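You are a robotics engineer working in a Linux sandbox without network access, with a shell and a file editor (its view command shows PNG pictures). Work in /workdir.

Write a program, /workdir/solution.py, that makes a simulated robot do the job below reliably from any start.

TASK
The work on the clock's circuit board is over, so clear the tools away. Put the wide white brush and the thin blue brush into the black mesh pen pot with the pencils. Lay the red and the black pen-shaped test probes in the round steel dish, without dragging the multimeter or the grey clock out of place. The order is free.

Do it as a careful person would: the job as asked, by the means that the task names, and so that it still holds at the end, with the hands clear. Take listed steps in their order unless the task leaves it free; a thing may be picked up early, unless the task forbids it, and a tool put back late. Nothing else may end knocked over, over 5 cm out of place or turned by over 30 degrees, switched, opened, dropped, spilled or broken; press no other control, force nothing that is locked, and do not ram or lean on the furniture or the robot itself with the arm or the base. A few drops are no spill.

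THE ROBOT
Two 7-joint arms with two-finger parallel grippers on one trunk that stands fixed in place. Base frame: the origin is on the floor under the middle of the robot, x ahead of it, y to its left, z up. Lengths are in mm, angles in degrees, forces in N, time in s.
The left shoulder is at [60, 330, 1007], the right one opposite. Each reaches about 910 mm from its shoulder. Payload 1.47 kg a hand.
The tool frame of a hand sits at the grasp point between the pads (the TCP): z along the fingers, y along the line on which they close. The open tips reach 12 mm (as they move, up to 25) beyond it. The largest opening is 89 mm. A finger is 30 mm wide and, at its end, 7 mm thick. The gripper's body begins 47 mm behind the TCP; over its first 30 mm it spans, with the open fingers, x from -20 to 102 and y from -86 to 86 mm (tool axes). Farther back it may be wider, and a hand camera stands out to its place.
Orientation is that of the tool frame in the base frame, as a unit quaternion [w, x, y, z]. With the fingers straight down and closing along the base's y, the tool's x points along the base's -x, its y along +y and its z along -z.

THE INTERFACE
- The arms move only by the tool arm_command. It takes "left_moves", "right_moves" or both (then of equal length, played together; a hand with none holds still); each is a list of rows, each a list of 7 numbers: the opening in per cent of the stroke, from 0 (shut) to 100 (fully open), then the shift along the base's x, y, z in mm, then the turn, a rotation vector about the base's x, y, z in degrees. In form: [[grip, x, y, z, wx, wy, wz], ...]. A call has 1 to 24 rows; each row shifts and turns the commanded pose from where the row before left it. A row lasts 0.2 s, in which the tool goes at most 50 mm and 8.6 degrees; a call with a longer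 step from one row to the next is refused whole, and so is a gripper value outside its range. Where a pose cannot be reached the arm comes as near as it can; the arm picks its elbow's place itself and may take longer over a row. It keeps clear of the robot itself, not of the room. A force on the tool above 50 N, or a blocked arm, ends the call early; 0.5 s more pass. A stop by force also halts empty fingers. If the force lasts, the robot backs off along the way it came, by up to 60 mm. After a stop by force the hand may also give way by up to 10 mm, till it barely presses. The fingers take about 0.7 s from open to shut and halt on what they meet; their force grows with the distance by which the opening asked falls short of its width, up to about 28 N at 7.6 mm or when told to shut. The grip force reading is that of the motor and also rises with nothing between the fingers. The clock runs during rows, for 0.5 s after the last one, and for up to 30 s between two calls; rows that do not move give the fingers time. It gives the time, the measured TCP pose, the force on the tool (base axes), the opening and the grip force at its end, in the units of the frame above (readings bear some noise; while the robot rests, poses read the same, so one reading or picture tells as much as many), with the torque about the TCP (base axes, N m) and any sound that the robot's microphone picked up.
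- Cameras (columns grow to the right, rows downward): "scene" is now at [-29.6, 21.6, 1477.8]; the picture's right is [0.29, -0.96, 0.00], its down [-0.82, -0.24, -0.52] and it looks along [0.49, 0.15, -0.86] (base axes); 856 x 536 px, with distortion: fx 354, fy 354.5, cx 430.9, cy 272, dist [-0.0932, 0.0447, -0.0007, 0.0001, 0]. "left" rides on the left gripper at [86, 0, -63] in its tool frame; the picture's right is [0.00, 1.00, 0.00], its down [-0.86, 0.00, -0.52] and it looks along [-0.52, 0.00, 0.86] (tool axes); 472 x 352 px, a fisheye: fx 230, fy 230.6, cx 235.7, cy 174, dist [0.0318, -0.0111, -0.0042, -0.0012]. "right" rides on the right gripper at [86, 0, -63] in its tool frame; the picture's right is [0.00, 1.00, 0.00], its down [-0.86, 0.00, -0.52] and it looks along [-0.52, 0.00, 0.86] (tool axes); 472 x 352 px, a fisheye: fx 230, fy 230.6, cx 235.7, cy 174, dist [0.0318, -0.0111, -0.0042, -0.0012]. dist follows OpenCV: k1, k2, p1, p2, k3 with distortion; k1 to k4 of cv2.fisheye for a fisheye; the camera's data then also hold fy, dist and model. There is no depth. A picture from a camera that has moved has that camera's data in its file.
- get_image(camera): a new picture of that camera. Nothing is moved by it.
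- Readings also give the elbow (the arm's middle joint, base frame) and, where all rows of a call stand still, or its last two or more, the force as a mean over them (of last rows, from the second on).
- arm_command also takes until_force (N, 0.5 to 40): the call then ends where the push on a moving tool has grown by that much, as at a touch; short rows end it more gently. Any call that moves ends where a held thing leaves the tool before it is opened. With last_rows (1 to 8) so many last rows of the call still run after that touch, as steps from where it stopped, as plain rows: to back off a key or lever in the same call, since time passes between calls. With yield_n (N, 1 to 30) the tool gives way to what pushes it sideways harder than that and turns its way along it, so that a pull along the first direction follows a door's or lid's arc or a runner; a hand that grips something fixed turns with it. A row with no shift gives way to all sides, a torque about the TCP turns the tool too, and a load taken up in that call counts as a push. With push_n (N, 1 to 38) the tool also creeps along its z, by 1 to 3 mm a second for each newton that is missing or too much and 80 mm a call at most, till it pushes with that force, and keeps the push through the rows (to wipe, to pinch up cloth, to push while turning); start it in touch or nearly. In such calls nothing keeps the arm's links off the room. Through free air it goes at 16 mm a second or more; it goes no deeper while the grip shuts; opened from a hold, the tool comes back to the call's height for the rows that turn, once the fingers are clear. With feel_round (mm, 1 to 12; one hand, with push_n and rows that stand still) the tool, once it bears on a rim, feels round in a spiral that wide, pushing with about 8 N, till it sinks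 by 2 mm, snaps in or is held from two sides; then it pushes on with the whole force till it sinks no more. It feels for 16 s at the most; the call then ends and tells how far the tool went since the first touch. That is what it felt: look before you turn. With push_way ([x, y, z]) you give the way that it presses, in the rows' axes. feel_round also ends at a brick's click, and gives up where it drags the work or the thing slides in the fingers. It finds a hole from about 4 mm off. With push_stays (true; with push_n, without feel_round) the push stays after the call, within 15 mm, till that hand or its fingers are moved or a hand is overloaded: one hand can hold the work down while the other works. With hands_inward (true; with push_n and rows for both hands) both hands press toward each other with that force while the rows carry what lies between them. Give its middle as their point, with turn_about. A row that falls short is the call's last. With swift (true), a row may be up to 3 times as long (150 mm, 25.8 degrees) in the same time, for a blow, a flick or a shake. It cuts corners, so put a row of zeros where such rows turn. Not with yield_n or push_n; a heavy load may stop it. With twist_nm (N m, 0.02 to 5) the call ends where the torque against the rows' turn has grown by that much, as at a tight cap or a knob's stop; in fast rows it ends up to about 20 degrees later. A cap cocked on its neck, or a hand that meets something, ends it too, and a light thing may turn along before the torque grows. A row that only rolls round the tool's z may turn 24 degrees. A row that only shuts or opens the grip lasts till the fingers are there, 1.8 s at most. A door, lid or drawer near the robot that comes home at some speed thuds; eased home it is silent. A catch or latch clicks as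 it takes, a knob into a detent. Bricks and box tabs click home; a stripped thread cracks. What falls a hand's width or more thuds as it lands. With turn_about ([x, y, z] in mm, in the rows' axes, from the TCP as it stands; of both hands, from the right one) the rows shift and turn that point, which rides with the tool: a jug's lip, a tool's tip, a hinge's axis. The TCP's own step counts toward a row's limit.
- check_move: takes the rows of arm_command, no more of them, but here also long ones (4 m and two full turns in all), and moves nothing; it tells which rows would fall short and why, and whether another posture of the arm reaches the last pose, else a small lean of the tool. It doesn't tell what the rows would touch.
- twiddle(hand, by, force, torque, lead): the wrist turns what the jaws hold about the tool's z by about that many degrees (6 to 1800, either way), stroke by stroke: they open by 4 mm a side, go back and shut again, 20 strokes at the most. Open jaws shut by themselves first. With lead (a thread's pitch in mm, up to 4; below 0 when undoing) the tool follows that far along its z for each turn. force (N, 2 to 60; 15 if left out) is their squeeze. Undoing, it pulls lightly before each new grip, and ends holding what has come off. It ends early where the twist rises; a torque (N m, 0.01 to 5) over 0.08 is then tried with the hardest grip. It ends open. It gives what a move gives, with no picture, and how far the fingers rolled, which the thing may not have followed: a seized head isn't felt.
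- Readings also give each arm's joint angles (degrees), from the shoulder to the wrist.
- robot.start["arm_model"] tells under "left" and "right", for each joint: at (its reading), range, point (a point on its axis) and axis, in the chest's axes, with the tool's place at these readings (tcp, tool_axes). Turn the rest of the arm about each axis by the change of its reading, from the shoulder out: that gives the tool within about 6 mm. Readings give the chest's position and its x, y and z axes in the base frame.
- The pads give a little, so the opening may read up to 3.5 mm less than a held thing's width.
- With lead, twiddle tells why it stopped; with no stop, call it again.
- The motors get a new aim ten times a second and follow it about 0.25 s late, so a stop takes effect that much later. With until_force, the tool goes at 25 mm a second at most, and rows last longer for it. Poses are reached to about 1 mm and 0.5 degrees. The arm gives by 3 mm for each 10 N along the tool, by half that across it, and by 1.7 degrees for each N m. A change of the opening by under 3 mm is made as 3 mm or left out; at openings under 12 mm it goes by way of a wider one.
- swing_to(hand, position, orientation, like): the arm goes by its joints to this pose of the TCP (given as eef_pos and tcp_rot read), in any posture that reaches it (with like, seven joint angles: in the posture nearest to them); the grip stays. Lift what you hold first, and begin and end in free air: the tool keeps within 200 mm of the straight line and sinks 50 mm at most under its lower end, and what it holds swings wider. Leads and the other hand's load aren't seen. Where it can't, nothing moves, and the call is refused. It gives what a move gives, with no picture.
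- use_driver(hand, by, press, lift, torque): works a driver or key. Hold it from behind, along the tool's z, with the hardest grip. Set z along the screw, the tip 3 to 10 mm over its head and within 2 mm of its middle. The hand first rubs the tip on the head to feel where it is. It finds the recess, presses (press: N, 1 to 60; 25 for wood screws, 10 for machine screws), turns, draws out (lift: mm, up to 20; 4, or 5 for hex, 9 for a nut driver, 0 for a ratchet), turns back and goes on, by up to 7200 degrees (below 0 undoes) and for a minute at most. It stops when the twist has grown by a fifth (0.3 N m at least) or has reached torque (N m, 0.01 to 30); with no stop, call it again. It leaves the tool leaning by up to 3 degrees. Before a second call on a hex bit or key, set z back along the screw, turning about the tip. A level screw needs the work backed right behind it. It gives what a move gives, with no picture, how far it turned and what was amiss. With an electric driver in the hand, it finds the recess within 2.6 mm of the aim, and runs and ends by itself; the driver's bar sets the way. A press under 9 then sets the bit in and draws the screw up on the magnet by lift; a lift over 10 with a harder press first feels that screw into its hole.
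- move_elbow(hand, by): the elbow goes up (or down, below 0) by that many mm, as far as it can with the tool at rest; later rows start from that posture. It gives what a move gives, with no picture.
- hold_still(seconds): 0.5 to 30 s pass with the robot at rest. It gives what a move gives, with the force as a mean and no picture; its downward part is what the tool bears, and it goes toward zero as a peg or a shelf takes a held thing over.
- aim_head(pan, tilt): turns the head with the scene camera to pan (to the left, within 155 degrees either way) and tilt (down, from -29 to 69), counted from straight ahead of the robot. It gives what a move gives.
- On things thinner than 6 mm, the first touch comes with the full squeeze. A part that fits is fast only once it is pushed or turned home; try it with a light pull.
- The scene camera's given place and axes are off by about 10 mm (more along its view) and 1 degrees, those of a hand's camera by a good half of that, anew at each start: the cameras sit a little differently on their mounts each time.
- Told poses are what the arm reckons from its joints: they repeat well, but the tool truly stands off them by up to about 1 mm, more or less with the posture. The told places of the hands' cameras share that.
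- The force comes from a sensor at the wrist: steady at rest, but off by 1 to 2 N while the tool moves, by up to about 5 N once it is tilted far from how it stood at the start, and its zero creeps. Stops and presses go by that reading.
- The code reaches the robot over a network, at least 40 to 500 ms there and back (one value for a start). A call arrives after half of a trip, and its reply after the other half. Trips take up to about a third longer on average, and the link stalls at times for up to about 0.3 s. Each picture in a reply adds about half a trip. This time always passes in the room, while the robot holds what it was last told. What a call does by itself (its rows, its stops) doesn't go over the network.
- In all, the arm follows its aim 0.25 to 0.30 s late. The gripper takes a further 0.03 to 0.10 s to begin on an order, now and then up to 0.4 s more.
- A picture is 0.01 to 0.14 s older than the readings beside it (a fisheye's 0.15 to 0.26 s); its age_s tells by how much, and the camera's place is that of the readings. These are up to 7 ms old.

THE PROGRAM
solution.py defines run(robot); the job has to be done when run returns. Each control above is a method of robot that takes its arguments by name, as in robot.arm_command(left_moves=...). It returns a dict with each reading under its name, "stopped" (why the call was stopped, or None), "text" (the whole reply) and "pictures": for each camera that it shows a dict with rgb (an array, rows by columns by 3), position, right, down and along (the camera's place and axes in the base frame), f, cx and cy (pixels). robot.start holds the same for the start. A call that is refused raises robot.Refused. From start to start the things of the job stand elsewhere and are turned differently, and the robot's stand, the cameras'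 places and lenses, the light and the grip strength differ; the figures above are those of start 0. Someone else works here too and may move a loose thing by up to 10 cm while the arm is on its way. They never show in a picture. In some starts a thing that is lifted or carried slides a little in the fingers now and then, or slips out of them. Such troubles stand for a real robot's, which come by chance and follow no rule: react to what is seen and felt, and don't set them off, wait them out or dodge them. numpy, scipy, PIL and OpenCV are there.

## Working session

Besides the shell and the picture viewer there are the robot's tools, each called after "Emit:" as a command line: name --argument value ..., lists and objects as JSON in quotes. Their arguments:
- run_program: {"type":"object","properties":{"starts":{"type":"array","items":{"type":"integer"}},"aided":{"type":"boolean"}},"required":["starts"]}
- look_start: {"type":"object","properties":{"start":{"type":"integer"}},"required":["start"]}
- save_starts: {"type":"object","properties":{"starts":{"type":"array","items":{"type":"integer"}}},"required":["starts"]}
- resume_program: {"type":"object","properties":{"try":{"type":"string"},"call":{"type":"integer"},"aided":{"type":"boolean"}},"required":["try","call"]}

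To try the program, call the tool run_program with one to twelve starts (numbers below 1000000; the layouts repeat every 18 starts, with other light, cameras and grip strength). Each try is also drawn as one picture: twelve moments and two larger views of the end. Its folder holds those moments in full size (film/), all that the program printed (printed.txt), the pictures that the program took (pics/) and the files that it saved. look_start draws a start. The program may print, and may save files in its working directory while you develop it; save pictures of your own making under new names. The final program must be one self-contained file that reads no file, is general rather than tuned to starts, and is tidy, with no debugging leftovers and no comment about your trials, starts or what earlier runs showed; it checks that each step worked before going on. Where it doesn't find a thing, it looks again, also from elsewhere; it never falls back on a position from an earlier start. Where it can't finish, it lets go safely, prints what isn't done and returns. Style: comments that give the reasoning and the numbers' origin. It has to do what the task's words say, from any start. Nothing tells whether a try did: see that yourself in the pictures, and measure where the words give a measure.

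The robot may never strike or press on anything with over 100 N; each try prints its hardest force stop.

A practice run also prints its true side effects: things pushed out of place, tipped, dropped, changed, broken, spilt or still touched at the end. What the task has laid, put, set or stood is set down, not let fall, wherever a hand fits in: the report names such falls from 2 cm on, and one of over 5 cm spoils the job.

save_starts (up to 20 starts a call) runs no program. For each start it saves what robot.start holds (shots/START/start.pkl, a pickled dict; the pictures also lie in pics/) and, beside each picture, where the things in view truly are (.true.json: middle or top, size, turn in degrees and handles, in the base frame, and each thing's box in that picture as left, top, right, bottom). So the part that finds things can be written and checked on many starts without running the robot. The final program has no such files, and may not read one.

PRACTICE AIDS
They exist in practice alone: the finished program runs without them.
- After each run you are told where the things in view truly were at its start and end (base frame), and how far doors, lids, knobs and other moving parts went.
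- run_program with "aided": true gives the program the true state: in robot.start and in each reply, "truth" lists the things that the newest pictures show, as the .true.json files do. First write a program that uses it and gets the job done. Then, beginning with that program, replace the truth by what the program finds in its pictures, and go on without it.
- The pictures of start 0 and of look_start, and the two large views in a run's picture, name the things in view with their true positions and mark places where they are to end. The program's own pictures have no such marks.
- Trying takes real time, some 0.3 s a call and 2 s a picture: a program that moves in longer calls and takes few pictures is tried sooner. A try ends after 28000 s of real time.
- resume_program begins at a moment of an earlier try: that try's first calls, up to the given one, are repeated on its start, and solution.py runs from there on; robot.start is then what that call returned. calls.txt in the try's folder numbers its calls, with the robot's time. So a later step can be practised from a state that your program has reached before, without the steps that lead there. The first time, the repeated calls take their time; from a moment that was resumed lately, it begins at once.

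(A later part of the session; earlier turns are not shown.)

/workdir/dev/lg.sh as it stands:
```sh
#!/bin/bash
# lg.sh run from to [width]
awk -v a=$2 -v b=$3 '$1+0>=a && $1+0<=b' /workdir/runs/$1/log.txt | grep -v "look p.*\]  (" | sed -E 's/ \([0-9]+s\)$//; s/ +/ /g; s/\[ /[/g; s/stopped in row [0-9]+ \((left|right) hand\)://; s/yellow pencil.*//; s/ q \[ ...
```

```bash
cd /workdir; cat src/a_head.py src/b_view.py src/c_find.py
```

```text
"""Clear the tools away: both brushes into the pen pot, both test probes into the steel dish.

The hand cameras survey the desk and calibrate themselves on the pattern of its mat. Each tool is
then found, gripped, checked in the hand, set down by touch and looked at again; whatever is not
where it belongs afterwards is taken up anew. Lengths are in mm, angles in degrees, forces in N.
"""
from dataclasses import dataclass
from functools import lru_cache
from itertools import combinations, product

import cv2
import numpy as np
from scipy.ndimage import distance_transform_edt, map_coordinates
from scipy.optimize import least_squares
from scipy.spatial.transform import Rotation

UP = np.array([0.0, 0.0, 1.0])
CAMERA_AT = np.array([86.0, 0.0, -63.0])    # in the tool frame, from the robot's description

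# The two containers, measured in the pictures; heights count from the mat.
POT_RADIUS, POT_HEIGHT, POT_FLOOR = 40.0, 96.0, 4.0
DISH_RADIUS, DISH_HEIGHT, DISH_FLOOR_RADIUS, DISH_FLOOR = 75.5, 41.0, 56.0, 14.0
MAT_WIDTH = 900.0
CLUTTER_HEIGHT = 44.0                       # clock, mouse, meter and keyboard are all lower


@dataclass(frozen=True)
class Shape:
    """A long thin thing. Places along it count from its middle toward its tip or bristles."""
    name: str
    half_length: float
    half_width: float
    half_height: float
    parts: tuple        # (from, to, half width, colour), the main part first
    gaps: tuple         # (from, to, colour): that colour must have ended here
    least: float        # the score from which it counts as seen
    telling: tuple = ()     # the parts without which something else may pass for it


# Sizes as measured in the pictures.
RED_PROBE = Shape("red probe", 56, 6.5, 5.5,
                  ((-44, 22, 4.7, "red"), (-58, -46, 3, "red"), (24, 37, 3.2, "red"), (-72, -62, 1.5, "red"),
                   (40, 55, 0.7, "glint")), ((41, 58, "red"),), 0.35)
BLACK_PROBE = Shape("black probe", 56, 6.5, 5.5,
                    ((-44, 22, 4.5, "black"), (-58, -46, 2.8, "black"), (24, 38, 3, "black"), (40, 55, 1, "black"),
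                     (40, 55, 0.7, "glint")), ((58, 70, "black"), (-58, -44, "glint")), 0.36)
BLUE_BRUSH = Shape("blue brush", 84, 3.5, 3, ((-83, 45, 2.6, "blue"), (73, 83, 2.5, "yellow")),
                   ((-100, -86, "blue"), (48, 62, "blue")), 0.4)
WHITE_BRUSH = Shape("white brush", 89, 13.5, 4,
                    ((-63, -15, 9, "white"), (-15, 20, 7, "white"), (20, 32, 12, "white"),
                     (-85, -66, 7, "yellow"), (57, 88, 13, "yellow")),
                    ((-101, -90, "yellow"), (-63, -52, "yellow"), (91, 101, "yellow")), 0.42, (4,))
PENCILS = (Shape("yellow pencil", 76, 4, 4, ((-70, 70, 3.5, "yellow"),), (), 0.2),
           Shape("green pencil", 76, 4, 4, ((-70, 60, 3.5, "green"),), (), 0.2))


@dataclass
class Stick:
    """Where such a thing is: its middle and the unit vector toward its tip."""
    shape: Shape
    centre: np.ndarray
    axis: np.ndarray
    score: float = 0.0

    def at(self, along):
        return self.centre + np.multiply.outer(along, self.axis)

    def line(self, step=4.0):
        half = self.shape.half_length
        return self.at(np.linspace(-half, half, int(2 * half / step) + 1))

    def distance(self, points):
        half = self.shape.half_length
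        return norm(points - self.at(np.clip((points - self.centre) @ self.axis, -half, half)))

    def apart(self, other):
        """How far the ends of the two lie from each other, at the worse end."""
        return norm(self.line()[[0, -1]] - other.line()[[0, -1]]).max()


def norm(v):
    return np.linalg.norm(v, axis=-1)


def unit(v):
    return v / (norm(v)[..., None] + 1e-9)


def heading(degrees):
    a = np.radians(degrees)
    return np.stack([np.cos(a), np.sin(a), np.zeros_like(a)], -1)


def turn(axis, degrees):
    return Rotation.from_rotvec(np.multiply.outer(degrees, axis), degrees=True).as_matrix()


def angle_between(a, b):
    """The angle of the turn from one orientation to the other."""
    return np.degrees(np.arccos(np.clip(((a * b).sum((-2, -1)) - 1) / 2, -1, 1)))


def frame(z, x):
    """The orientation with this z axis whose x axis is nearest to the given one."""
    z = unit(z)
    y = unit(np.cross(z, x))
    return np.stack([np.cross(y, z), y, z], -1)


def grid(xs, ys, z):
    return np.stack(np.broadcast_arrays(xs[:, None], ys[None, :], z), -1).astype(float)


def ramp(value, low, high):
    return np.clip((value - low) / (high - low), 0, 1)


def blur(image, sigma):
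    return cv2.GaussianBlur(image, (0, 0), sigma)


def mean_seen(values, axis, unseen=0.0):
    """The mean over what is in view (not NaN), or the given value where nothing is."""
    count = np.isfinite(values).sum(axis)
    return np.where(count > 0, np.nansum(values, axis) / np.maximum(count, 1), unseen)


def tip_reach(gap):
    """How far the finger tips stand out beyond the TCP; measured by touching the desk."""
    return float(np.interp(gap, [0, 12, 25, 40, 60, 89], [24.3, 24.8, 25, 24, 21, 12]))


def hand_boxes(gap):
    """The hand as boxes (low corner, high corner) in the tool frame, from side views of it."""
    half, tip = gap / 2, tip_reach(gap)
    finger = [(half, half + 8, tip - 10, tip), (half, half + 13, tip - 43, tip - 10),
              (half, half + 26, tip - 52, tip - 43), (half, half + 39, tip - 61, tip - 52),
              (0, min(half + 52, 88), -58, tip - 61)]
    boxes = [((-15, min(s * a, s * b), low), (15, max(s * a, s * b), high))
             for a, b, low, high in finger for s in (1, -1)]
    boxes += [((-22, -55, -78), (38, 55, -47)), ((-42, -55, -250), (42, 55, -78)),
              ((38, -18, -104), (110, 18, -50))]
    return np.array(boxes, float)


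@lru_cache(maxsize=None)
def hand_points(gap):
    """Points all over the hand's surface, closer together on the fingers."""
    points = []
    for low, high in hand_boxes(gap):
        counts = np.ceil((high - low) / (5 if high[2] > -40 else 12)).astype(int) + 1
        box = np.array(list(product(*map(np.linspace, low, high, counts))))
        points.append(box[((box == low) | (box == high)).any(1)])
    return np.vstack(points)


# ---------------------------------------------------------------------------------- pictures

class View:
    """One picture of a hand camera, with a map per colour of how well each pixel fits it."""

    def __init__(self, picture, tcp, tool, gap):
        self.picture, self.tcp, self.tool, self.gap = picture, tcp, tool, gap
        self.rgb = picture["rgb"].astype(np.float32)
        self.maps = {}
        self.remount(np.zeros(6))

    def remount(self, mount):
        """Correct the told place of the camera by a shift and a turn in its own axes."""
        told = np.array([self.picture[k] for k in ("right", "down", "along")])
        self.position = self.picture["position"] + mount[:3] @ told
        self.axes = Rotation.from_rotvec(mount[3:6], degrees=True).as_matrix() @ told

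    def project(self, points):
        p = self.picture
        x = ((points - self.position) @ self.axes.T).astype(np.float32)
        r = np.hypot(x[..., 0], x[..., 1]) + 1e-6
        angle = np.minimum(np.arctan2(r, x[..., 2]), 1.6)
        scale = angle * np.polyval(np.float32([*p["dist"][3::-1], 1]), angle * angle) / r
        return x[..., :2] * scale[..., None] * np.float32([p["f"], p["fy"]]) + np.float32([p["cx"], p["cy"]])

    def on_plane(self, pixels, z):
        p = self.picture
        lens = np.array([[p["f"], 0, p["cx"]], [0, p["fy"], p["cy"]], [0, 0, 1]])
        xy = cv2.fisheye.undistortPoints(pixels.reshape(-1, 1, 2).astype(float), lens, np.array(p["dist"], float))
        rays = np.c_[xy[:, 0], np.ones(len(xy))] @ self.axes
        return self.position + rays * ((z - self.position[2]) / rays[:, 2:])

    def usable(self):
        """1 where the picture shows the room, NaN on the own hand and on the lens's dim rim."""
        rows, columns = self.rgb.shape[:2]
        hidden = np.zeros((rows, columns), np.uint8)
        steps = np.array(list(product(np.linspace(0, 1, 4), repeat=3)))
        for low, high in hand_boxes(self.gap)[:-2]:
            pixels = self.project(self.tcp + (low + steps * (high - low)) @ self.tool.T)
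            cv2.fillConvexPoly(hidden, cv2.convexHull(pixels.astype(np.int32)), 1)
        hidden = cv2.dilate(hidden, np.ones((9, 9), np.uint8))
        v, u = np.ogrid[:rows, :columns]
        rim = np.hypot(u - self.picture["cx"], v - self.picture["cy"]) > 1.03 * self.picture["f"]
        return np.where((hidden > 0) | rim, np.nan, 1).astype(np.float32)

    def read(self, image, points):
        """The image's values where the points appear, NaN outside of it."""
        pixels = self.project(points).reshape(-1, 2)
        padded = np.resize(pixels, (len(pixels) // 1024 + 1, 1024, 2))
        values = cv2.remap(image, padded, None, cv2.INTER_LINEAR, borderValue=(np.nan,) * 4)
        return values.reshape(-1, *image.shape[2:])[:len(pixels)].reshape(points.shape[:-1] + image.shape[2:])

    def sample(self, colour, points):
        return self.read(self.maps[colour], points)

    def tones(self, gains):
        """Brightness, brightness without the mat's thin white lines, and excess of blue."""
        rgb = blur(self.rgb * gains, 0.9)
        light = rgb.mean(2)
        ground = blur(cv2.morphologyEx(light, cv2.MORPH_OPEN, np.ones((7, 7))), 1.0)
        return light, ground, rgb[..., 2] - rgb[..., :2].mean(2)

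    def classify(self, palette):
        """Colours are judged against the mat's, which takes out the light and the colour cast."""
        r, g, b = np.log(blur(self.rgb * palette.gains, 0.6) + 4).transpose(2, 0, 1)
        light, ground, blue = self.tones(palette.gains)
        usable = self.usable()
        # Black plastic is as dark as the mat, but has only half of its blue tinge: 0 on the mat
        # and on its lines, about 1 on the plastic, 2 on anything plain grey or white.
        dull = (palette.tinge(light, ground) - blue) / (0.11 * ground + 1)
        spots = self.read(np.dstack([ground, dull]) * usable[..., None], palette.spots)
        matlike = np.abs(spots[:, 1]) < 0.5
        level = np.median(spots[matlike, 0]) if matlike.sum() > 300 else palette.level
        maps = {"red": ramp(r - g, 0.3, 0.7) * ramp(r - b, 0.2, 0.5),
                "blue": ramp(b - r, 0.42, 0.75) * ramp(g - r, 0.0, 0.12),
                "yellow": ramp(g - b, 0.12, 0.35) * ramp(r - g, -0.05, 0.03) * ramp(r - g, 0.75, 0.55),
                "green": ramp(g - r, 0.12, 0.35) * ramp(g - b, -0.05, 0.05),
                "white": (ramp(light / level, 1.0, 1.8) * ramp(np.abs(r - b - 0.08), 0.3, 0.18)
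                          * np.maximum(ramp(dull, 0.8, 1.4), ramp(light / level, 2.8, 3.4))),
                "glint": ramp(light / (ground + 1), 1.1, 1.8),
                "dull": np.clip(dull, -0.5, 1.5),
                "not mat": np.clip(dull, -0.5, 1.2),
                "light": np.log(blur(self.rgb.mean(2), 0.6) + 10)}
        coloured = np.maximum.reduce([maps[c] for c in ("red", "yellow", "green")])
        maps["black"] = maps["not mat"] * (1 - coloured) * ramp(ground / level, 2.8, 2.0)
        maps["dark"] = maps["not mat"] * ramp(light / level, 3.0, 1.8)
        maps["mat"] = blur(ramp(np.abs(dull), 0.7, 0.3) * ramp(ground / level, 1.9, 1.5), 1.0)
        # A lead is red, or a thin black line that is neither one of the mat's nor a red thing's fringe.
        line = (np.clip(maps["black"], 0, 1) * ramp(light / (ground + 1), 1.35, 1.1)
                * (1 - cv2.dilate(maps["red"], np.ones((5, 5)))))
        maps["lead"] = np.maximum(cv2.morphologyEx(line, cv2.MORPH_TOPHAT, np.ones((9, 9))), 0.6 * maps["red"])
        self.maps = {name: (image * usable).astype(np.float32) for name, image in maps.items()}

    def without(self, stick, margin, colour, value):
        """A colour's map in which a stick, if one is given, and a margin round it have this value."""
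        image = self.maps[colour].copy()
        if stick:
            ends = self.project(stick.line()[[0, -1]]).round().astype(int).tolist()
            width = 2 * (stick.shape.half_width + margin) * self.picture["f"] / norm(stick.centre - self.position)
            cv2.line(image, *ends, value, int(width) + 1)
        return image

    def disc(self, centre, radius):
        """The pixels that a level disc covers."""
        outline = self.project(centre + radius * heading(np.arange(0, 360, 10.0)))
        return cv2.fillPoly(np.zeros(self.rgb.shape[:2], np.uint8), [outline.astype(np.int32)], 1) > 0

    def mark_dish(self, dish):
        """On steel the black probe is told by being darker than what is round it, not by its tinge."""
        light = np.log(blur(self.rgb.max(2), 0.8) + 10)
        size = 2 * int(11 * self.picture["f"] / norm(dish - self.position)) + 3
        # Opening takes the highlight off the probe, closing then takes the probe off the steel.
        light = cv2.morphologyEx(light, cv2.MORPH_OPEN, np.ones((5, 5)))
        steel = cv2.morphologyEx(light, cv2.MORPH_CLOSE, cv2.getStructuringElement(cv2.MORPH_ELLIPSE, (size, size)))
        dark = ramp(steel - light, 0.08, 0.4) * (1 - self.maps["red"])
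        # The dish's wall is a dark band itself, so nothing is concluded there.
        whole = self.disc(dish + UP * DISH_HEIGHT, DISH_RADIUS + 3) | self.disc(dish, DISH_FLOOR_RADIUS + 6)
        floor = self.disc(dish + UP * DISH_FLOOR, DISH_FLOOR_RADIUS - 2) & self.disc(dish + UP * DISH_HEIGHT, DISH_RADIUS - 3)
        self.maps["black"][whole] = self.maps["not mat"][whole] = np.where(floor, dark, np.nan)[whole]


class Palette:
    """How the mat looks to one camera, learnt from the desk's middle, most of which it covers."""

    def __init__(self, views, spots):
        self.spots = spots
        seen = np.vstack([v.read(blur(v.rgb, 1.5) * v.usable()[..., None], spots) for v in views])
        seen = seen[np.isfinite(seen[:, 1])]
        dark = seen[seen[:, 1] < np.percentile(seen[:, 1], 60)]
        chroma = np.log((dark[:, ::2] + 1) / (dark[:, 1:2] + 1))
        # Among the dark things the mat is the bluer cluster.
        blueness = chroma[:, 1] - chroma[:, 0]
        middle = np.median(chroma[blueness > np.percentile(blueness, 55)], 0)
        for _ in range(5):
            middle = chroma[norm(chroma - middle) < 0.05].mean(0)
        # With the mat's log(R/G) at -0.08 and its log(B/G) at 0.19, white things come out white.
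        self.gains = np.exp([-0.08 - middle[0], 0, 0.19 - middle[1]]).astype(np.float32)
        tones = np.vstack([v.read(np.dstack(v.tones(self.gains)) * v.usable()[..., None], spots) for v in views])
        light, ground, blue = tones[np.isfinite(tones[:, 0])].T
        self.level = np.median(ground[np.abs(blue / (ground + 1) - 0.25) < 0.05])
        self.weights = np.array([0.24, 0.1, 0.0])
        for width in (0.07, 0.05, 0.05):
            mat = (np.abs(blue - self.tinge(light, ground)) < width * (ground + 5)) & (ground < 1.5 * self.level)
< truncated lines 300-328 >
... * reach:
                peak = [d - reach + (a - c) / (2 * (a - 2 * b + c) - 1e-9)
                        for d, (a, b, c) in ((dv, fit[dv - 1:dv + 2, du]), (du, fit[dv, du - 1:du + 2]))]
                found.append((plane[v, u], plane[v, u] + [*peak, 0]))
        if found:
            here, there = np.array(found).transpose(1, 0, 2)
            pairs.append((views[i], views[i].project(here), views[j], views[j].project(there)))
    return pairs


def calibrate(views, xs, ys, floor):
    """The camera's mount and the mat's height at which all views agree on the mat's pattern.

    Returns both, and the median disagreement that is left (infinite with too few matches).
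    """
    def errors(x):
        for view in views:
            view.remount(x)
        apart = [(a.on_plane(pa, x[6]) - b.on_plane(pb, x[6]))[:, :2].ravel() for a, pa, b, pb in pairs]
        # The mount is off by some 5 mm and half a degree, as the description has it.
        return np.concatenate(apart + [x[:3] / 5, x[3:6] / 0.5])

    x = np.r_[np.zeros(6), floor]
    for reach, noise in ((26, 1.5), (6, 0.6)):
        for view in views:
            view.remount(x)
        pairs = match_patches(views, grid(xs, ys, x[6]), reach)
        if sum(len(pair[1]) for pair in pairs) < 25:
            return np.zeros(6), floor, np.inf
        x = least_squares(errors, x, loss="cauchy", f_scale=noise).x
    return x[:6], x[6], np.median(norm(errors(x)[:-6].reshape(-1, 2)))


# ---------------------------------------------------------------------------------- finding things

NOT_BESIDE = {"black": "not mat"}     # black only tells where plain mat lies on both sides


def seen_by(views, colour, points):
    """One row of samples per view."""
    return np.array([view.sample(colour, points) for view in views])


def stick_scores(shape, views, centres, axes):
    """For each pose, how much more the parts show their colours than their flanks do.

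    Returns the scores and, per pose, in how many views the whole stick is seen (a fraction).
    """
    total, weight, trust = 0.0, 0.0, 1.0
    sideways = [unit(np.cross(axes, centres - view.position)) for view in views]
    # Colour bleeds by a pixel or two, hence the flanks lie three pixels outside.
    margins = [3 * norm(centres.mean(0) - view.position) / view.picture["f"] for view in views]
    for part, (start, end, half, colour) in enumerate(shape.parts):
        along = np.linspace(start, end, int((end - start) / 4) + 2)
        line = centres[:, None] + along[:, None] * axes[:, None]
        points = [line[:, :, None] + np.c_[[0, -0.9 * half, 0.9 * half, -half - margin, half + margin]] * side[:, None, None]
                  for side, margin in zip(sideways, margins)]
        values = np.array([np.concatenate([view.sample(colour, p[:, :, :3]),
                                           view.sample(NOT_BESIDE.get(colour, colour), p[:, :, 3:])], -1)
                           for view, p in zip(views, points)])
        seen = np.isfinite(values).all(-1)
        sums = np.where(seen[..., None], values, 0).sum(2)
        # The weaker edge and the stronger flank count: so the score peaks on the centre line, and
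        # the border of a broad thing scores nothing.
        ridge = (0.6 * sums[..., 0] + 0.4 * sums[..., 1:3].min(-1)
                 - 0.75 * sums[..., 3:].max(-1) - 0.25 * sums[..., 3:].min(-1))
        total = total + ridge.sum(0) * (end - start) / len(along)
        weight = weight + seen.sum((0, 2)) * (end - start) / len(along)
        if part in shape.telling:
            trust = trust * (0.4 + 0.6 * ramp((ridge.sum(0) + 0.3) / (seen.sum((0, 2)) + 1), 0, 0.3))
    length = sum(end - start for start, end, _, _ in shape.parts)
    cover = weight / length
    for start, end, colour in shape.gaps:
        line = centres[:, None] + np.linspace(start, end, 5)[:, None] * axes[:, None]
        total = total - 0.6 * (end - start) * np.nansum(seen_by(views, colour, line), (0, 2)) / 5
    # What is mostly hidden must not win on the strength of a few pixels.
    return trust * total / (length * np.maximum(cover, 0.5 * len(views))), cover


def refine(guess, views, directions, spread, ground=None, slide=True):
    """Move both ends of a stick along the given directions till it fits best (cross-entropy search).

    The ends stay on or above the ground, a function that gives its height at points.
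    """
    shape, random = guess.shape, np.random.default_rng(0)
    directions = np.array(directions, float)
    ends = guess.line()[[0, -1]]

    def poses(x):
        moved = ends + x[:, :1, None] * guess.axis + x[:, 1:].reshape(len(x), 2, -1) @ directions
        if ground:
            moved[..., 2] = np.maximum(moved[..., 2], ground(moved) + shape.half_height)
        return moved.mean(1), unit(moved[:, 1] - moved[:, 0])

    mean = np.zeros(1 + 2 * len(directions))
    scatter = spread ** 2 * np.diag([4.0 if slide else 1e-6] + [1.0] * (len(mean) - 1))
    for _ in range(5 + 2 * len(mean)):
        x = mean + random.standard_normal((70, len(mean))) @ np.linalg.cholesky(scatter).T
        steps = x[np.argsort(stick_scores(shape, views, *poses(x))[0])[-12:]] - mean
        mean, scatter = mean + steps.mean(0), 0.6 * steps.T @ steps / len(steps) + 0.3 * scatter
    centre, axis = poses(mean[None])
    return Stick(shape, centre[0], axis[0], stick_scores(shape, views, centre, axis)[0][0])


def best_of(shape, views, centres, axes, count):
    """The best of many poses, leaving out those that nearly repeat a better one."""
    scores = np.concatenate([stick_scores(shape, views, centres[i:i + 500], axes[i:i + 500])[0]
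                             for i in range(0, len(centres), 500)])
    sticks = []
    for i in np.argsort(-scores)[:60 * count]:
        stick = Stick(shape, centres[i], axes[i], scores[i])
        if len(sticks) < count and all(stick.apart(other) > 15 for other in sticks):
            sticks.append(stick)
    return sticks


def find_lying(shape, views, ground, bears, xs, ys):
    """Search a grid of 2 mm for a stick that lies on the ground or on the clutter.

    The function bears tells in which poses a stick could be at rest.
    """
    floor = np.min(ground(grid(xs, ys, 0)))
    start, end, half, colour = shape.parts[0]
    u = grid(*[np.arange(-(end - start) / 2 - 8, (end - start) / 2 + 9, 2.0)] * 2, 0)
    u -= u.mean((0, 1))
    centres, axes = [], []
    for height in (shape.half_height, 16, 28, 40):
        plane = grid(xs, ys, floor + height)
        flat, beside = [(np.nansum(v, 0) / np.maximum(np.isfinite(v).sum(0), 0.5 * len(views))).astype(np.float32)
                        for v in (seen_by(views, c, plane) for c in (colour, NOT_BESIDE.get(colour, colour)))]
        best, angles = np.full(flat.shape, -1.0), np.zeros(flat.shape)
        for angle in range(0, 180, 6):
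            along, across = np.abs(u @ heading(angle)) < (end - start) / 2, u @ heading(angle + 90)
            bands = [along * np.exp(-((across - offset) / width) ** 2)
                     for offset, width in ((0, 0.7 * half + 1), (half + 5.5, 2), (-half - 5.5, 2))]
            middle, left, right = [cv2.filter2D(image, -1, band / band.sum())
                                   for image, band in zip((flat, beside, beside), bands)]
            ridge = middle - np.maximum(left, right)
            angles[ridge > best] = angle
            best = np.maximum(best, ridge)
        peaks = np.argwhere(best == cv2.dilate(best, np.ones((7, 7))))
        for i, j in sorted(peaks, key=lambda peak: -best[tuple(peak)])[:8]:
            for sign, shift, slope in product((1, -1), (-24, -12, 0, 12, 24), (-0.2, 0, 0.2) if height > 10 else (0,)):
                axes.append(unit(sign * heading(angles[i, j]) + slope * UP))
                centres.append(plane[i, j] + (shift - (start + end) / 2) * axes[-1])
    centres, axes = np.array(centres), np.array(axes)
    borne = bears(shape, centres, axes)
    if not borne.any():
        return Stick(shape, centres[0], axes[0])
    best = max((settle(guess, views, ground, bears) for guess in best_of(shape, views, centres[borne], axes[borne], 3)),
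               key=lambda stick: stick.score)
    # The line is the easy part; where the stick ends on it, and which way it points, is tried anew.
    line = best.at(np.arange(-40.0, 41, 4))
    again = [best_of(shape, views, line, np.tile(sign * best.axis, (len(line), 1)), 1)[0] for sign in (1, -1)]
    return max([settle(guess, views, ground, bears) for guess in again] + [best], key=lambda stick: stick.score)


def settle(guess, views, ground, bears):
    """Refine a guess both as lying on the ground, which is far likelier, and as raised off it."""
    shape, across = guess.shape, unit(np.cross(UP, guess.axis))
    raised = refine(guess, views, [across, UP], 4, ground)
    ends = raised.line()[[0, -1]]
    if (ends[:, 2] - ground(ends)).max() < shape.half_height + 4:    # less than the views can tell
        guess, raised.score = raised, 0.0
    sunk = Stick(shape, guess.centre * [1, 1, 0], unit(guess.axis * [1, 1, 0]))
    flat = refine(sunk, views, [across], 3, ground)
    for stick in (flat, raised):
        stick.score *= bears(shape, stick.centre, stick.axis)
    return raised if 0.88 * raised.score > flat.score else flat


def find_standing(shape, views, pot):
    """Search the poses in which a stick stands on the pot's floor and leans on or in its rim."""
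    spots = np.vstack([heading(np.arange(0, 360, step)) * r for r, step in ((34, 12), (24, 20), (12, 45))])
    feet = np.repeat(pot + spots + UP * (POT_FLOOR + 2), len(spots), 0)
    axes = unit(np.tile(pot + spots + UP * POT_HEIGHT, (len(spots), 1)) - feet)
    found = [refine(guess, views, np.eye(3)[:2], 3, slide=len(shape.parts) > 1)
             for guess in best_of(shape, views, feet + shape.half_length * axes, axes, 3)]
    return max(found, key=lambda stick: stick.score)


def find_raised(shape, views, spot):
    """Search the space above a spot for a stick in any direction, as across or against the pot."""
    start, end, _, colour = shape.parts[0]
    space = spot + np.vstack([grid(*[np.arange(-140, 141, 4)] * 2, z).reshape(-1, 3) for z in range(10, 160, 4)])
    # Only points on the stick show its colour in all views; lines are drawn through pairs of them.
    samples = seen_by(views, colour, space)
    points = space[np.argsort(np.where(np.isnan(samples), -0.4, -samples).max(0) - mean_seen(samples, 0))[:150]]
    first, second = np.random.default_rng(0).choice(points, (2, 400))
    axes = unit(second - first + 1e-3)
    support = (norm(np.cross(points - first[:, None], axes[:, None])) < 5).sum(1)
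    poses = [(first[i] + sign * axes[i] * (shift - (start + end) / 2), sign * axes[i])
             for i, sign, shift in product(np.argsort(-support)[:40], (1, -1), range(-60, 61, 12))]
    guesses = best_of(shape, views, *map(np.array, zip(*poses)), 2)
    return max((refine(guess, views, frame(guess.axis, heading(20.0) + UP).T[:2], 3) for guess in guesses),
               key=lambda stick: stick.score)


def best_place(score, spots, step):
    """The best of the spots, climbed from the four best apart to a third of a millimetre."""
    values, results = score(spots), []
    for _ in range(4):
        place, fine = spots[np.argmax(values)], step
        values[norm(spots - place) < 4 * step] = -np.inf
        while fine > 0.4:
            fine /= 2
            near = place + grid(*[np.arange(-2, 3) * fine] * 2, 0).reshape(-1, 3)
            scores = score(near)
            place = near[np.argmax(scores)]
        results.append((scores.max(), place))
    return max(results, key=lambda result: result[0])


def rings(views, colour, spots, radii, height):
    """Samples on circles round each spot, by view, spot, bearing and radius."""
    offsets = heading(np.arange(0, 360, 12.0))[:, None] * np.array(radii, float)[:, None] + UP * height
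    return seen_by(views, colour, spots[:, None, None] + offsets)


def share(values):
    """The mean over views and bearings, lessened where under half of them are in view."""
    return np.nansum(values, (0, 2)) / np.maximum(np.isfinite(values).sum((0, 2)), 0.5 * values[:, 0].size)


def find_pot(views, floor, xs, ys):
    """The mesh is all but transparent; the solid floor disc and the wire of the rim are not.

    Their contrast is capped, so that it has to be there all round. The green pencil, which shows
    within 25 mm of the pot's middle from any side, tells it from other round things.
    """
    green = [cv2.dilate(blur(np.nan_to_num(view.maps["green"]), 1), np.ones((41, 41))) for view in views]

    def score(spots):
        disc = rings(views, "dark", spots, (20, POT_RADIUS - 5, POT_RADIUS + 4), POT_FLOOR)
        rim = rings(views, "dark", spots, (POT_RADIUS - 5, POT_RADIUS - 0.5, POT_RADIUS + 4), POT_HEIGHT)
        contrasts = disc[..., :2].mean(-1) - disc[..., 2], rim[..., 1] - rim[..., ::2].mean(-1)
        pencil = mean_seen(np.array([view.read(image, spots + UP * 70) for view, image in zip(views, green)]), 0)
        return sum(share(np.tanh(1.5 * contrast)) for contrast in contrasts) * (0.15 + 0.35 * ramp(pencil, 0, 0.4))
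    return best_place(score, grid(xs, ys, floor).reshape(-1, 3), xs[1] - xs[0])


def find_dish(views, floor, xs, ys):
    """Steel mirrors the room, so it may be bright or dark; but it is never as blue as the mat."""
    def score(spots):
        rim = rings(views, "dull", spots, (DISH_RADIUS - 12, DISH_RADIUS - 3, DISH_RADIUS + 3), DISH_HEIGHT)
        edge = rings(views, "light", spots, (DISH_RADIUS - 1.5, DISH_RADIUS + 1.5), DISH_HEIGHT)
        return (0.5 * share(rim[..., :2].mean(-1) - rim[..., 2])
                + 0.5 * share(np.minimum(np.abs(edge[..., 0] - edge[..., 1]), 0.6)))
    return best_place(score, grid(xs, ys, floor).reshape(-1, 3), xs[1] - xs[0])


def clutter_heights(views, floor, xs, ys, without=None):
    """How high things may stand on each cell: a point through which a view sees the mat is empty.

    Cells that fewer than two views show are NaN. One stick may be left out of the clutter.
    """
    images = [view.without(without, 3.5, "mat", 1.0) for view in views]
    heights = np.zeros((len(xs), len(ys)))
    for height in np.arange(4.0, CLUTTER_HEIGHT + 1, 4.0):
        plane = grid(xs, ys, floor + height - 2)
        heights[np.max([np.nan_to_num(view.read(image, plane)) for view, image in zip(views, images)], 0) < 0.6] = height
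    heights[np.isfinite(seen_by(views, "mat", grid(xs, ys, floor + 20))).sum(0) < 2] = np.nan
    return heights


def lead_traces(views, floor, xs, ys, without=None):
    """How surely a lead lies on each cell, or arches over it: two views must agree on the point."""
    images = [view.without(without, 0, "lead", 0.0) for view in views]
    samples = [[np.nan_to_num(view.read(image, grid(xs, ys, floor + height))) for view, image in zip(views, images)]
               for height in (2, 5, 8, 12)]
    return ramp(np.sort(samples, 1)[:, -2].max(0), 0.15, 0.45)
```

```bash
cd /workdir; dev/lg.sh 016_start34 300 340 200 | grep -v follow; cat dev/rn.py; cat dev/hooks.py
```

```text
 304 seen blue brush [479.9 -176.3 755.1] [5 -100 0] sc 0.91 apart 1.6
 308 feel to [481.8 -215.2 797.1] right [480.7 -214.8 797. ] gap 18.8 F [0.4, 0.0, -0.5] 
 309 seen blue brush [479.6 -170.9 755.1] [4 -100 0] sc 0.91 apart 6.4
 312 feel to [481.6 -215.2 783.1] right [481.7 -215. 783.2] gap 18.8 F [0.4, 0.4, -0.7] 
 313 feel to [481.6 -215.2 771.1] right [481.9 -214.7 778.6] gap 18.8 F [0.7, 0.2, -0.3]  the force 
 315 jaws right [482. -214.4 778.1] gap 5.2 F [-1.9, -0.5, 9.0] 
 317 pick_up held [-37.2 0. 23. ] [100. 0. 0.]
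 325 carry clear 44 elbow [105.2, -287.8, 1297.9]
 326 look p038 right cam [471.4 -70. 1105.2] fine b[564, -100, 981]y134t95
 331 find_home pot False [583.9 -133.8 752.1] sc 0.19 n1 
 331 PRINT Setback: the pot is not where it was.
import sys,glob,pickle,os,time,re; sys.path.insert(0,'/workdir/dev')
for f in sorted(glob.glob('/workdir/src/[a-z]_*.py')): exec(compile(open(f).read(),f,'exec'))
np.set_printoptions(suppress=True,precision=2,linewidth=220)
def save(f,im): cv2.imwrite('/workdir/v/'+f,np.ascontiguousarray(np.clip(np.nan_to_num(im),0,255).astype(np.uint8)[...,::-1]))
def tile(ims,cols):
    ims=list(ims)
    while len(ims)%cols: ims.append(ims[0]*0)
    return np.vstack([np.hstack(ims[i:i+cols]) for i in range(0,len(ims),cols)])
def g3(m,a=255,b=0): return np.dstack([np.nan_to_num(m*a+b,nan=90),np.nan_to_num(m*a+b),np.nan_to_num(m*a+b)])
def st(s): return 'None' if s is None else f'{s.shape.name} {np.round(s.centre,1)} {np.round(s.axis*100).astype(int)} sc {s.score:.2f}'
class Run:
    def __init__(s,name):
        s.d=glob.glob(f'/workdir/runs/{name}*')[0] if '_' not in name else f'/workdir/runs/{name}'
        s.files=sorted(glob.glob(s.d+'/p[0-9]*.pkl')); s.log=open(s.d+'/log.txt').read()
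        s.floor=float(re.search(r'survey floor ([\d.]+)',s.log).group(1)); s.pal={}; s.mount={}
        s.nsurvey=len(re.findall(r'look p',s.log[:s.log.index('survey floor')]))
        for h in('right','left'):
            mine=[i for i,f in enumerate(s.files) if h in f]; later=[i for i in mine if i>=s.nsurvey]
            s.mount[h]=s.p(later[0])['mount'] if later else np.zeros(6)
            V=[s.raw(i) for i in mine if i<s.nsurvey]
            s.pal[h]=Palette(V,grid(np.arange(490,800,3),np.arange(-260,580,3),s.floor).reshape(-1,3))
    def p(s,i): return pickle.load(open(s.files[i],'rb'))
    def raw(s,i):
        p=s.p(i); t=p['state'];h=p['cam']; q=t[h+'_tcp_rot']
        v=View(p,np.array(t[h+'_eef_pos']),Rotation.from_quat([*q[1:],q[0]]).as_matrix(),t[h+'_finger_gap']); v.remount(s.mount[h]); return v
    def v(s,i):
        v=s.raw(i); v.classify(s.pal[v.picture['cam']]); return v
    def truth(s,i,name): return [t for t in s.p(i)['truth'] if name in t['name']]
def crop(v,im,c,half=60,sc=3):
    u=v.project(np.array(c,float)); M=np.float32([[sc,0,half*sc-u[0]*sc],[0,sc,half*sc-u[1]*sc]])
    return cv2.warpAffine(np.nan_to_num(im).astype(np.float32),M,(int(2*half*sc),)*2,flags=cv2.INTER_CUBIC)

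class FakeRobot:
    def __init__(s,start): s.start=pickle.load(open(f'/workdir/shots/{start%18}/start.pkl','rb'))
def load(R,sf):
    """A Job in the dumped state."""
    start=int(re.search(r'start(\d+)',R.d).group(1)); J=Job(FakeRobot(start)); S=pickle.load(open(R.d+'/'+sf,'rb'))
    J.desk.__dict__.update(S['desk']); J.desk.field=None
    by={s.name:s for s in (*HANDLING,*PENCILS)}
    J.desk.sticks={by[k]:Stick(by[k],*v,0.8) for k,v in S['sticks'].items()}
    for h,a in S['arms'].items():
        held=a.pop('held'); J.arms[h].__dict__.update(a); J.arms[h].held=held and Stick(by[held[0]],*held[1:])
    return J


# ==== DEV HOOKS
import builtins, pickle, time, traceback
np.set_printoptions(suppress=True, precision=1, linewidth=250)
_S = {'n': 0, 'truth': {}, 't': 0, 'save': True}
def _log(*a):
    with open('log.txt', 'a') as f: builtins.print('%5.0f' % _S['t'], *a, file=f)
def print(*a):
    _log('PRINT', *a); builtins.print('%.0f' % _S['t'], *a)
def _st(s): return 'None' if s is None else f'{s.shape.name} {s.centre} {np.round(s.axis*100).astype(int)} sc {s.score:.2f}'
def _wrap(cls, name, fmt):
    f = getattr(cls, name)
    def g(self, *a, **k):
        t = time.time()
        try: r = f(self, *a, **k)
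        except Setback as e:
            _log(name, 'SETBACK', e); raise
        m = fmt(self, r, *a, **k)
        if m is not None: _log(name, m, '(%.0fs)' % (time.time() - t))
        return r
    setattr(cls, name, g)
_note = Arm.note
def _n(self, reply):
    _note(self, reply); _S['t'] = reply.get('t', 0); self.reply = reply
Arm.note = _n
class _R:
    def __init__(s, r): s.r = r
    def __getattr__(s, k): return getattr(s.r, k)
    def get_image(s, camera):
        r = s.r.get_image(camera=camera); _S['truth'] = r.get('truth') or []; return r
def _look(self, v):
    p = dict(v.picture); p.update(cam=self.side, truth=_S['truth'], mount=self.mount, held=None if not self.held else (self.held.shape.name, self.held.centre, self.held.axis),
                                  state={k: x for k, x in self.reply.items() if k not in ('pictures', 'truth', 'text')})
    pickle.dump(p, open(f"p{_S['n']:03d}_{self.side}.pkl", 'wb')); _S['n'] += 1
    T = [(t['name'][:6], t['centre'], t.get('yaw'), t.get('tilt')) for t in _S['truth'] if any(w in t['name'] for w in ('probe', 'brush', 'pot', 'dish', 'multim', 'pencil'))]
    new = [t for t in T if t not in _S.setdefault('seen', [])]; _S['seen'] += new
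    return f"p{_S['n']-1:03d} {self.side} cam {v.position} " + ' '.join(f"{n}{np.int32(c).tolist()}y{y:.0f}t{tl}" for n, c, y, tl in new)
_wrap(Arm, 'look', _look)
_a = lambda s: f"{s.side} {s.position} q {np.int32(s.joints)} gap {s.gap} F {s.reply[s.side+'_contact_force']} {s.stopped or ''} {s.reply.get('sound') or ''}"
_wrap(Arm, 'follow', lambda s, r, *a, **k: _a(s))
_wrap(Arm, 'feel', lambda s, r, p, *a: f"to {p} " + _a(s)[:130])
_wrap(Arm, 'swing', lambda s, r, q: None if r and np.abs(q - s.joints).max() < 12 else f"{r} want {np.int32(q)} " + _a(s))
_wrap(Arm, 'jaws', lambda s, r, g: _a(s) if g < 80 else None)
_wrap(Arm, 'can_follow', lambda s, r, p: None if r else 'NO')
_wrap(Job, 'find_home', lambda s, r, h, v, *a: f"{h} {r} {getattr(s.desk, h)} sc {_S.get('bp', 0):.2f} n{len(v)} " + (' '.join(_st(s.desk.sticks.get(p)) for p in PENCILS) if h == 'pot' and len(v) > 1 else ''))
_wrap(Job, 'find_stick', lambda s, r, sh, *a: _st(r) + (f' home {s.is_home(r)}' if r else ' ' + sh.name))
_wrap(Job, 'choose_grip', lambda s, r, pl, st, home, *a: f"{pl.arm.side} {home} " + ('NONE' if r is None else f"grip {r.cost:.0f} gap {r.gap:.0f} s {(r.position-st.centre)@st.axis:.0f} {r.position} z {np.round(r.tool[:,2]*100)} x {np.round(r.tool[:,0]*100)} q {np.int32(r.above)}"))
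_wrap(Job, 'see_in_hand', lambda s, r, arm, v: f"{arm.held.centre} {np.round(arm.held.axis*100)} world " + _st(arm.held_stick()))
_wrap(Job, 'pick_up', lambda s, r, arm, *a: f"held {arm.held.centre} {np.round(arm.held.axis*100)}")
_wrap(Job, 'lower', lambda s, r, arm, pose, home, **k: f"{r} cost {pose.cost:.0f} z {np.round(pose.tool[:,2]*100)} x {np.round(pose.tool[:,0]*100)} off {arm.position-pose.position} " + _st(arm.held_stick()))
_wrap(Job, 'survey', lambda s, r: f"floor {s.desk.floor:.1f} edges {s.desk.front} {s.desk.right} {s.desk.left}")
_init = Job.__init__
def _i(self, robot): _init(self, robot); _S['job'] = self
Job.__init__ = _i
def _dump():
    J = _S['job']; d = J.desk
    pickle.dump(dict(desk={k: v for k, v in d.__dict__.items() if k not in ('field', 'sticks')}, sticks={k.name: (v.centre, v.axis) for k, v in d.sticks.items()},
                     arms={h: dict(joints=a.joints, position=a.position, tool=a.tool, gap=a.gap, held=a.held and (a.held.shape.name, a.held.centre, a.held.axis)) for h, a in J.arms.items()}), open('s%04d.pkl' % _S['t'], 'wb'))
def _pre(name):
    f = getattr(Job, name)
    def g(self, *a, **k): _dump(); return f(self, *a, **k)
    setattr(Job, name, g)
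for _x in ('put_away', 'hover', 'recover'): _pre(_x)
_wrap(Job, 'carry', lambda s, r, arm, way: 'clear %.0f elbow %s' % (s.planners[arm.side].body_clearance(arm.joints[None])[0], arm.reply[arm.side + '_elbow']))
_bp, _cal, _rf = best_place, calibrate, refine
def best_place(*a):
    r = _bp(*a); _S['bp'] = r[0]; return r
def calibrate(*a):
    r = _cal(*a); _log('calib', np.round(r[0], 2).tolist(), '%.1f %.2f' % r[1:]); return r
def refine(g, v, d, spread, *a, **k):
    r = _rf(g, v, d, spread, *a, **k)
    if spread == 2.5 or abs(norm(d[0]) - .4) < .01: _log('  seen', _st(r), 'apart %.1f' % r.apart(g))
    return r
_run = run
def run(robot):
    t = time.time()
    try: _run(_R(robot))
    except Exception:
        _log(traceback.format_exc()); raise
    _log('END real %.0f' % (time.time() - t))
```

```bash
cd /workdir; cat dev/lg.sh; awk '$1>=320 && $1<=333' runs/016_start34/log.txt | cut -c1-260; grep -n "find_home pot" runs/016_start34/log.txt | cut -c1-120
```

```text
#!/bin/bash
# lg.sh run from to [width]
awk -v a=$2 -v b=$3 '$1+0>=a && $1+0<=b' /workdir/runs/$1/log.txt | grep -v "look p.*\]  (" | sed -E 's/ \([0-9]+s\)$//; s/ +/ /g; s/\[ /[/g; s/stopped in row [0-9]+ \((left|right) hand\)://; s/yellow pencil.*//; s/ q \[[^]]*\]//' | cut -c1-${4:-170}
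  325 follow right [ 539.4  -93.3 1020.5] q [  22    2   24  141 -119   73  144] gap 5.2 F [1.6, 0.7, -2.2]   (11s)
  325 carry clear 44 elbow [105.2, -287.8, 1297.9] (12s)
  326 look p038 right cam [ 471.4  -70.  1105.2] fine b[564, -100, 981]y134t95 (2s)
  331 look p039 left cam [ 655.6  132.2 1138.6]  (2s)
  331 find_home pot False [ 583.9 -133.8  752.1] sc 0.19 n1  (0s)
  331 PRINT Setback: the pot is not where it was.
19:   59 find_home pot True [ 585.4 -133.2  752.1] sc 0.47 n6 yellow pencil [ 584.9 -143.6  818.9] [-28 -49  83] sc 0.90
21:   59 find_home pot True [ 585.4 -133.2  752.1] sc 0.47 n6 yellow pencil [ 584.9 -143.6  818.9] [-28 -49  83] sc 0.90
117:  290 find_home pot True [ 583.9 -133.8  752.1] sc 0.42 n3 yellow pencil [ 584.5 -144.6  822.4] [-28 -49  83] sc 0.7
137:  331 find_home pot False [ 583.9 -133.8  752.1] sc 0.19 n1  (0s)
148:  366 find_home pot True [ 584.1 -134.1  752.1] sc 0.44 n3 yellow pencil [ 584.3 -144.6  822.1] [-28 -49  83] sc 0.8
168:  406 find_home pot False [ 584.1 -134.1  752.1] sc 0.14 n1  (0s)
179:  442 find_home pot True [ 584.2 -133.5  752.1] sc 0.42 n3 yellow pencil [ 584.5 -144.3  822.1] [-27 -49  83] sc 0.8
199:  481 find_home pot False [ 584.2 -133.5  752.1] sc 0.13 n1  (0s)
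210:  515 find_home pot True [ 583.9 -133.8  752.1] sc 0.41 n3 yellow pencil [ 584.3 -144.7  822.4] [-28 -49  83] sc 0.7
230:  555 find_home pot False [ 583.9 -133.8  752.1] sc 0.16 n1  (0s)
241:  590 find_home pot True [ 585.2 -133.8  752.1] sc 0.43 n3 yellow pencil [ 585.3 -143.   818.8] [-29 -49  82] sc 0.8
261:  628 find_home pot False [ 585.2 -133.8  752.1] sc 0.15 n1  (0s)
272:  664 find_home pot True [ 585.  -134.5  752.1] sc 0.42 n3 yellow pencil [ 583.  -146.8  825.4] [-29 -49  82] sc 0.7
293:  709 find_home pot True [ 585.8 -135.8  752.1] sc 0.40 n2 yellow pencil [ 584.3 -147.1  818.9] [-30 -51  80] sc 0.8
300:  723 find_home pot False [ 585.8 -135.8  752.1] sc 0.19 n1  (0s)
306:  747 find_home pot True [ 585.  -133.1  752.1] sc 0.48 n3 yellow pencil [ 585.4 -143.7  819.2] [-28 -48  83] sc 0.8
331:  809 find_home pot True [ 586.9 -133.4  752.1] sc 0.42 n2 yellow pencil [ 586.1 -141.5  819.2] [-29 -47  83] sc 0.8
338:  823 find_home pot False [ 586.9 -133.4  752.1] sc 0.11 n1  (0s)
344:  847 find_home pot True [ 584.8 -132.6  752.1] sc 0.43 n3 yellow pencil [ 581.6 -141.7  818.9] [-31 -49  81] sc 0.6
```

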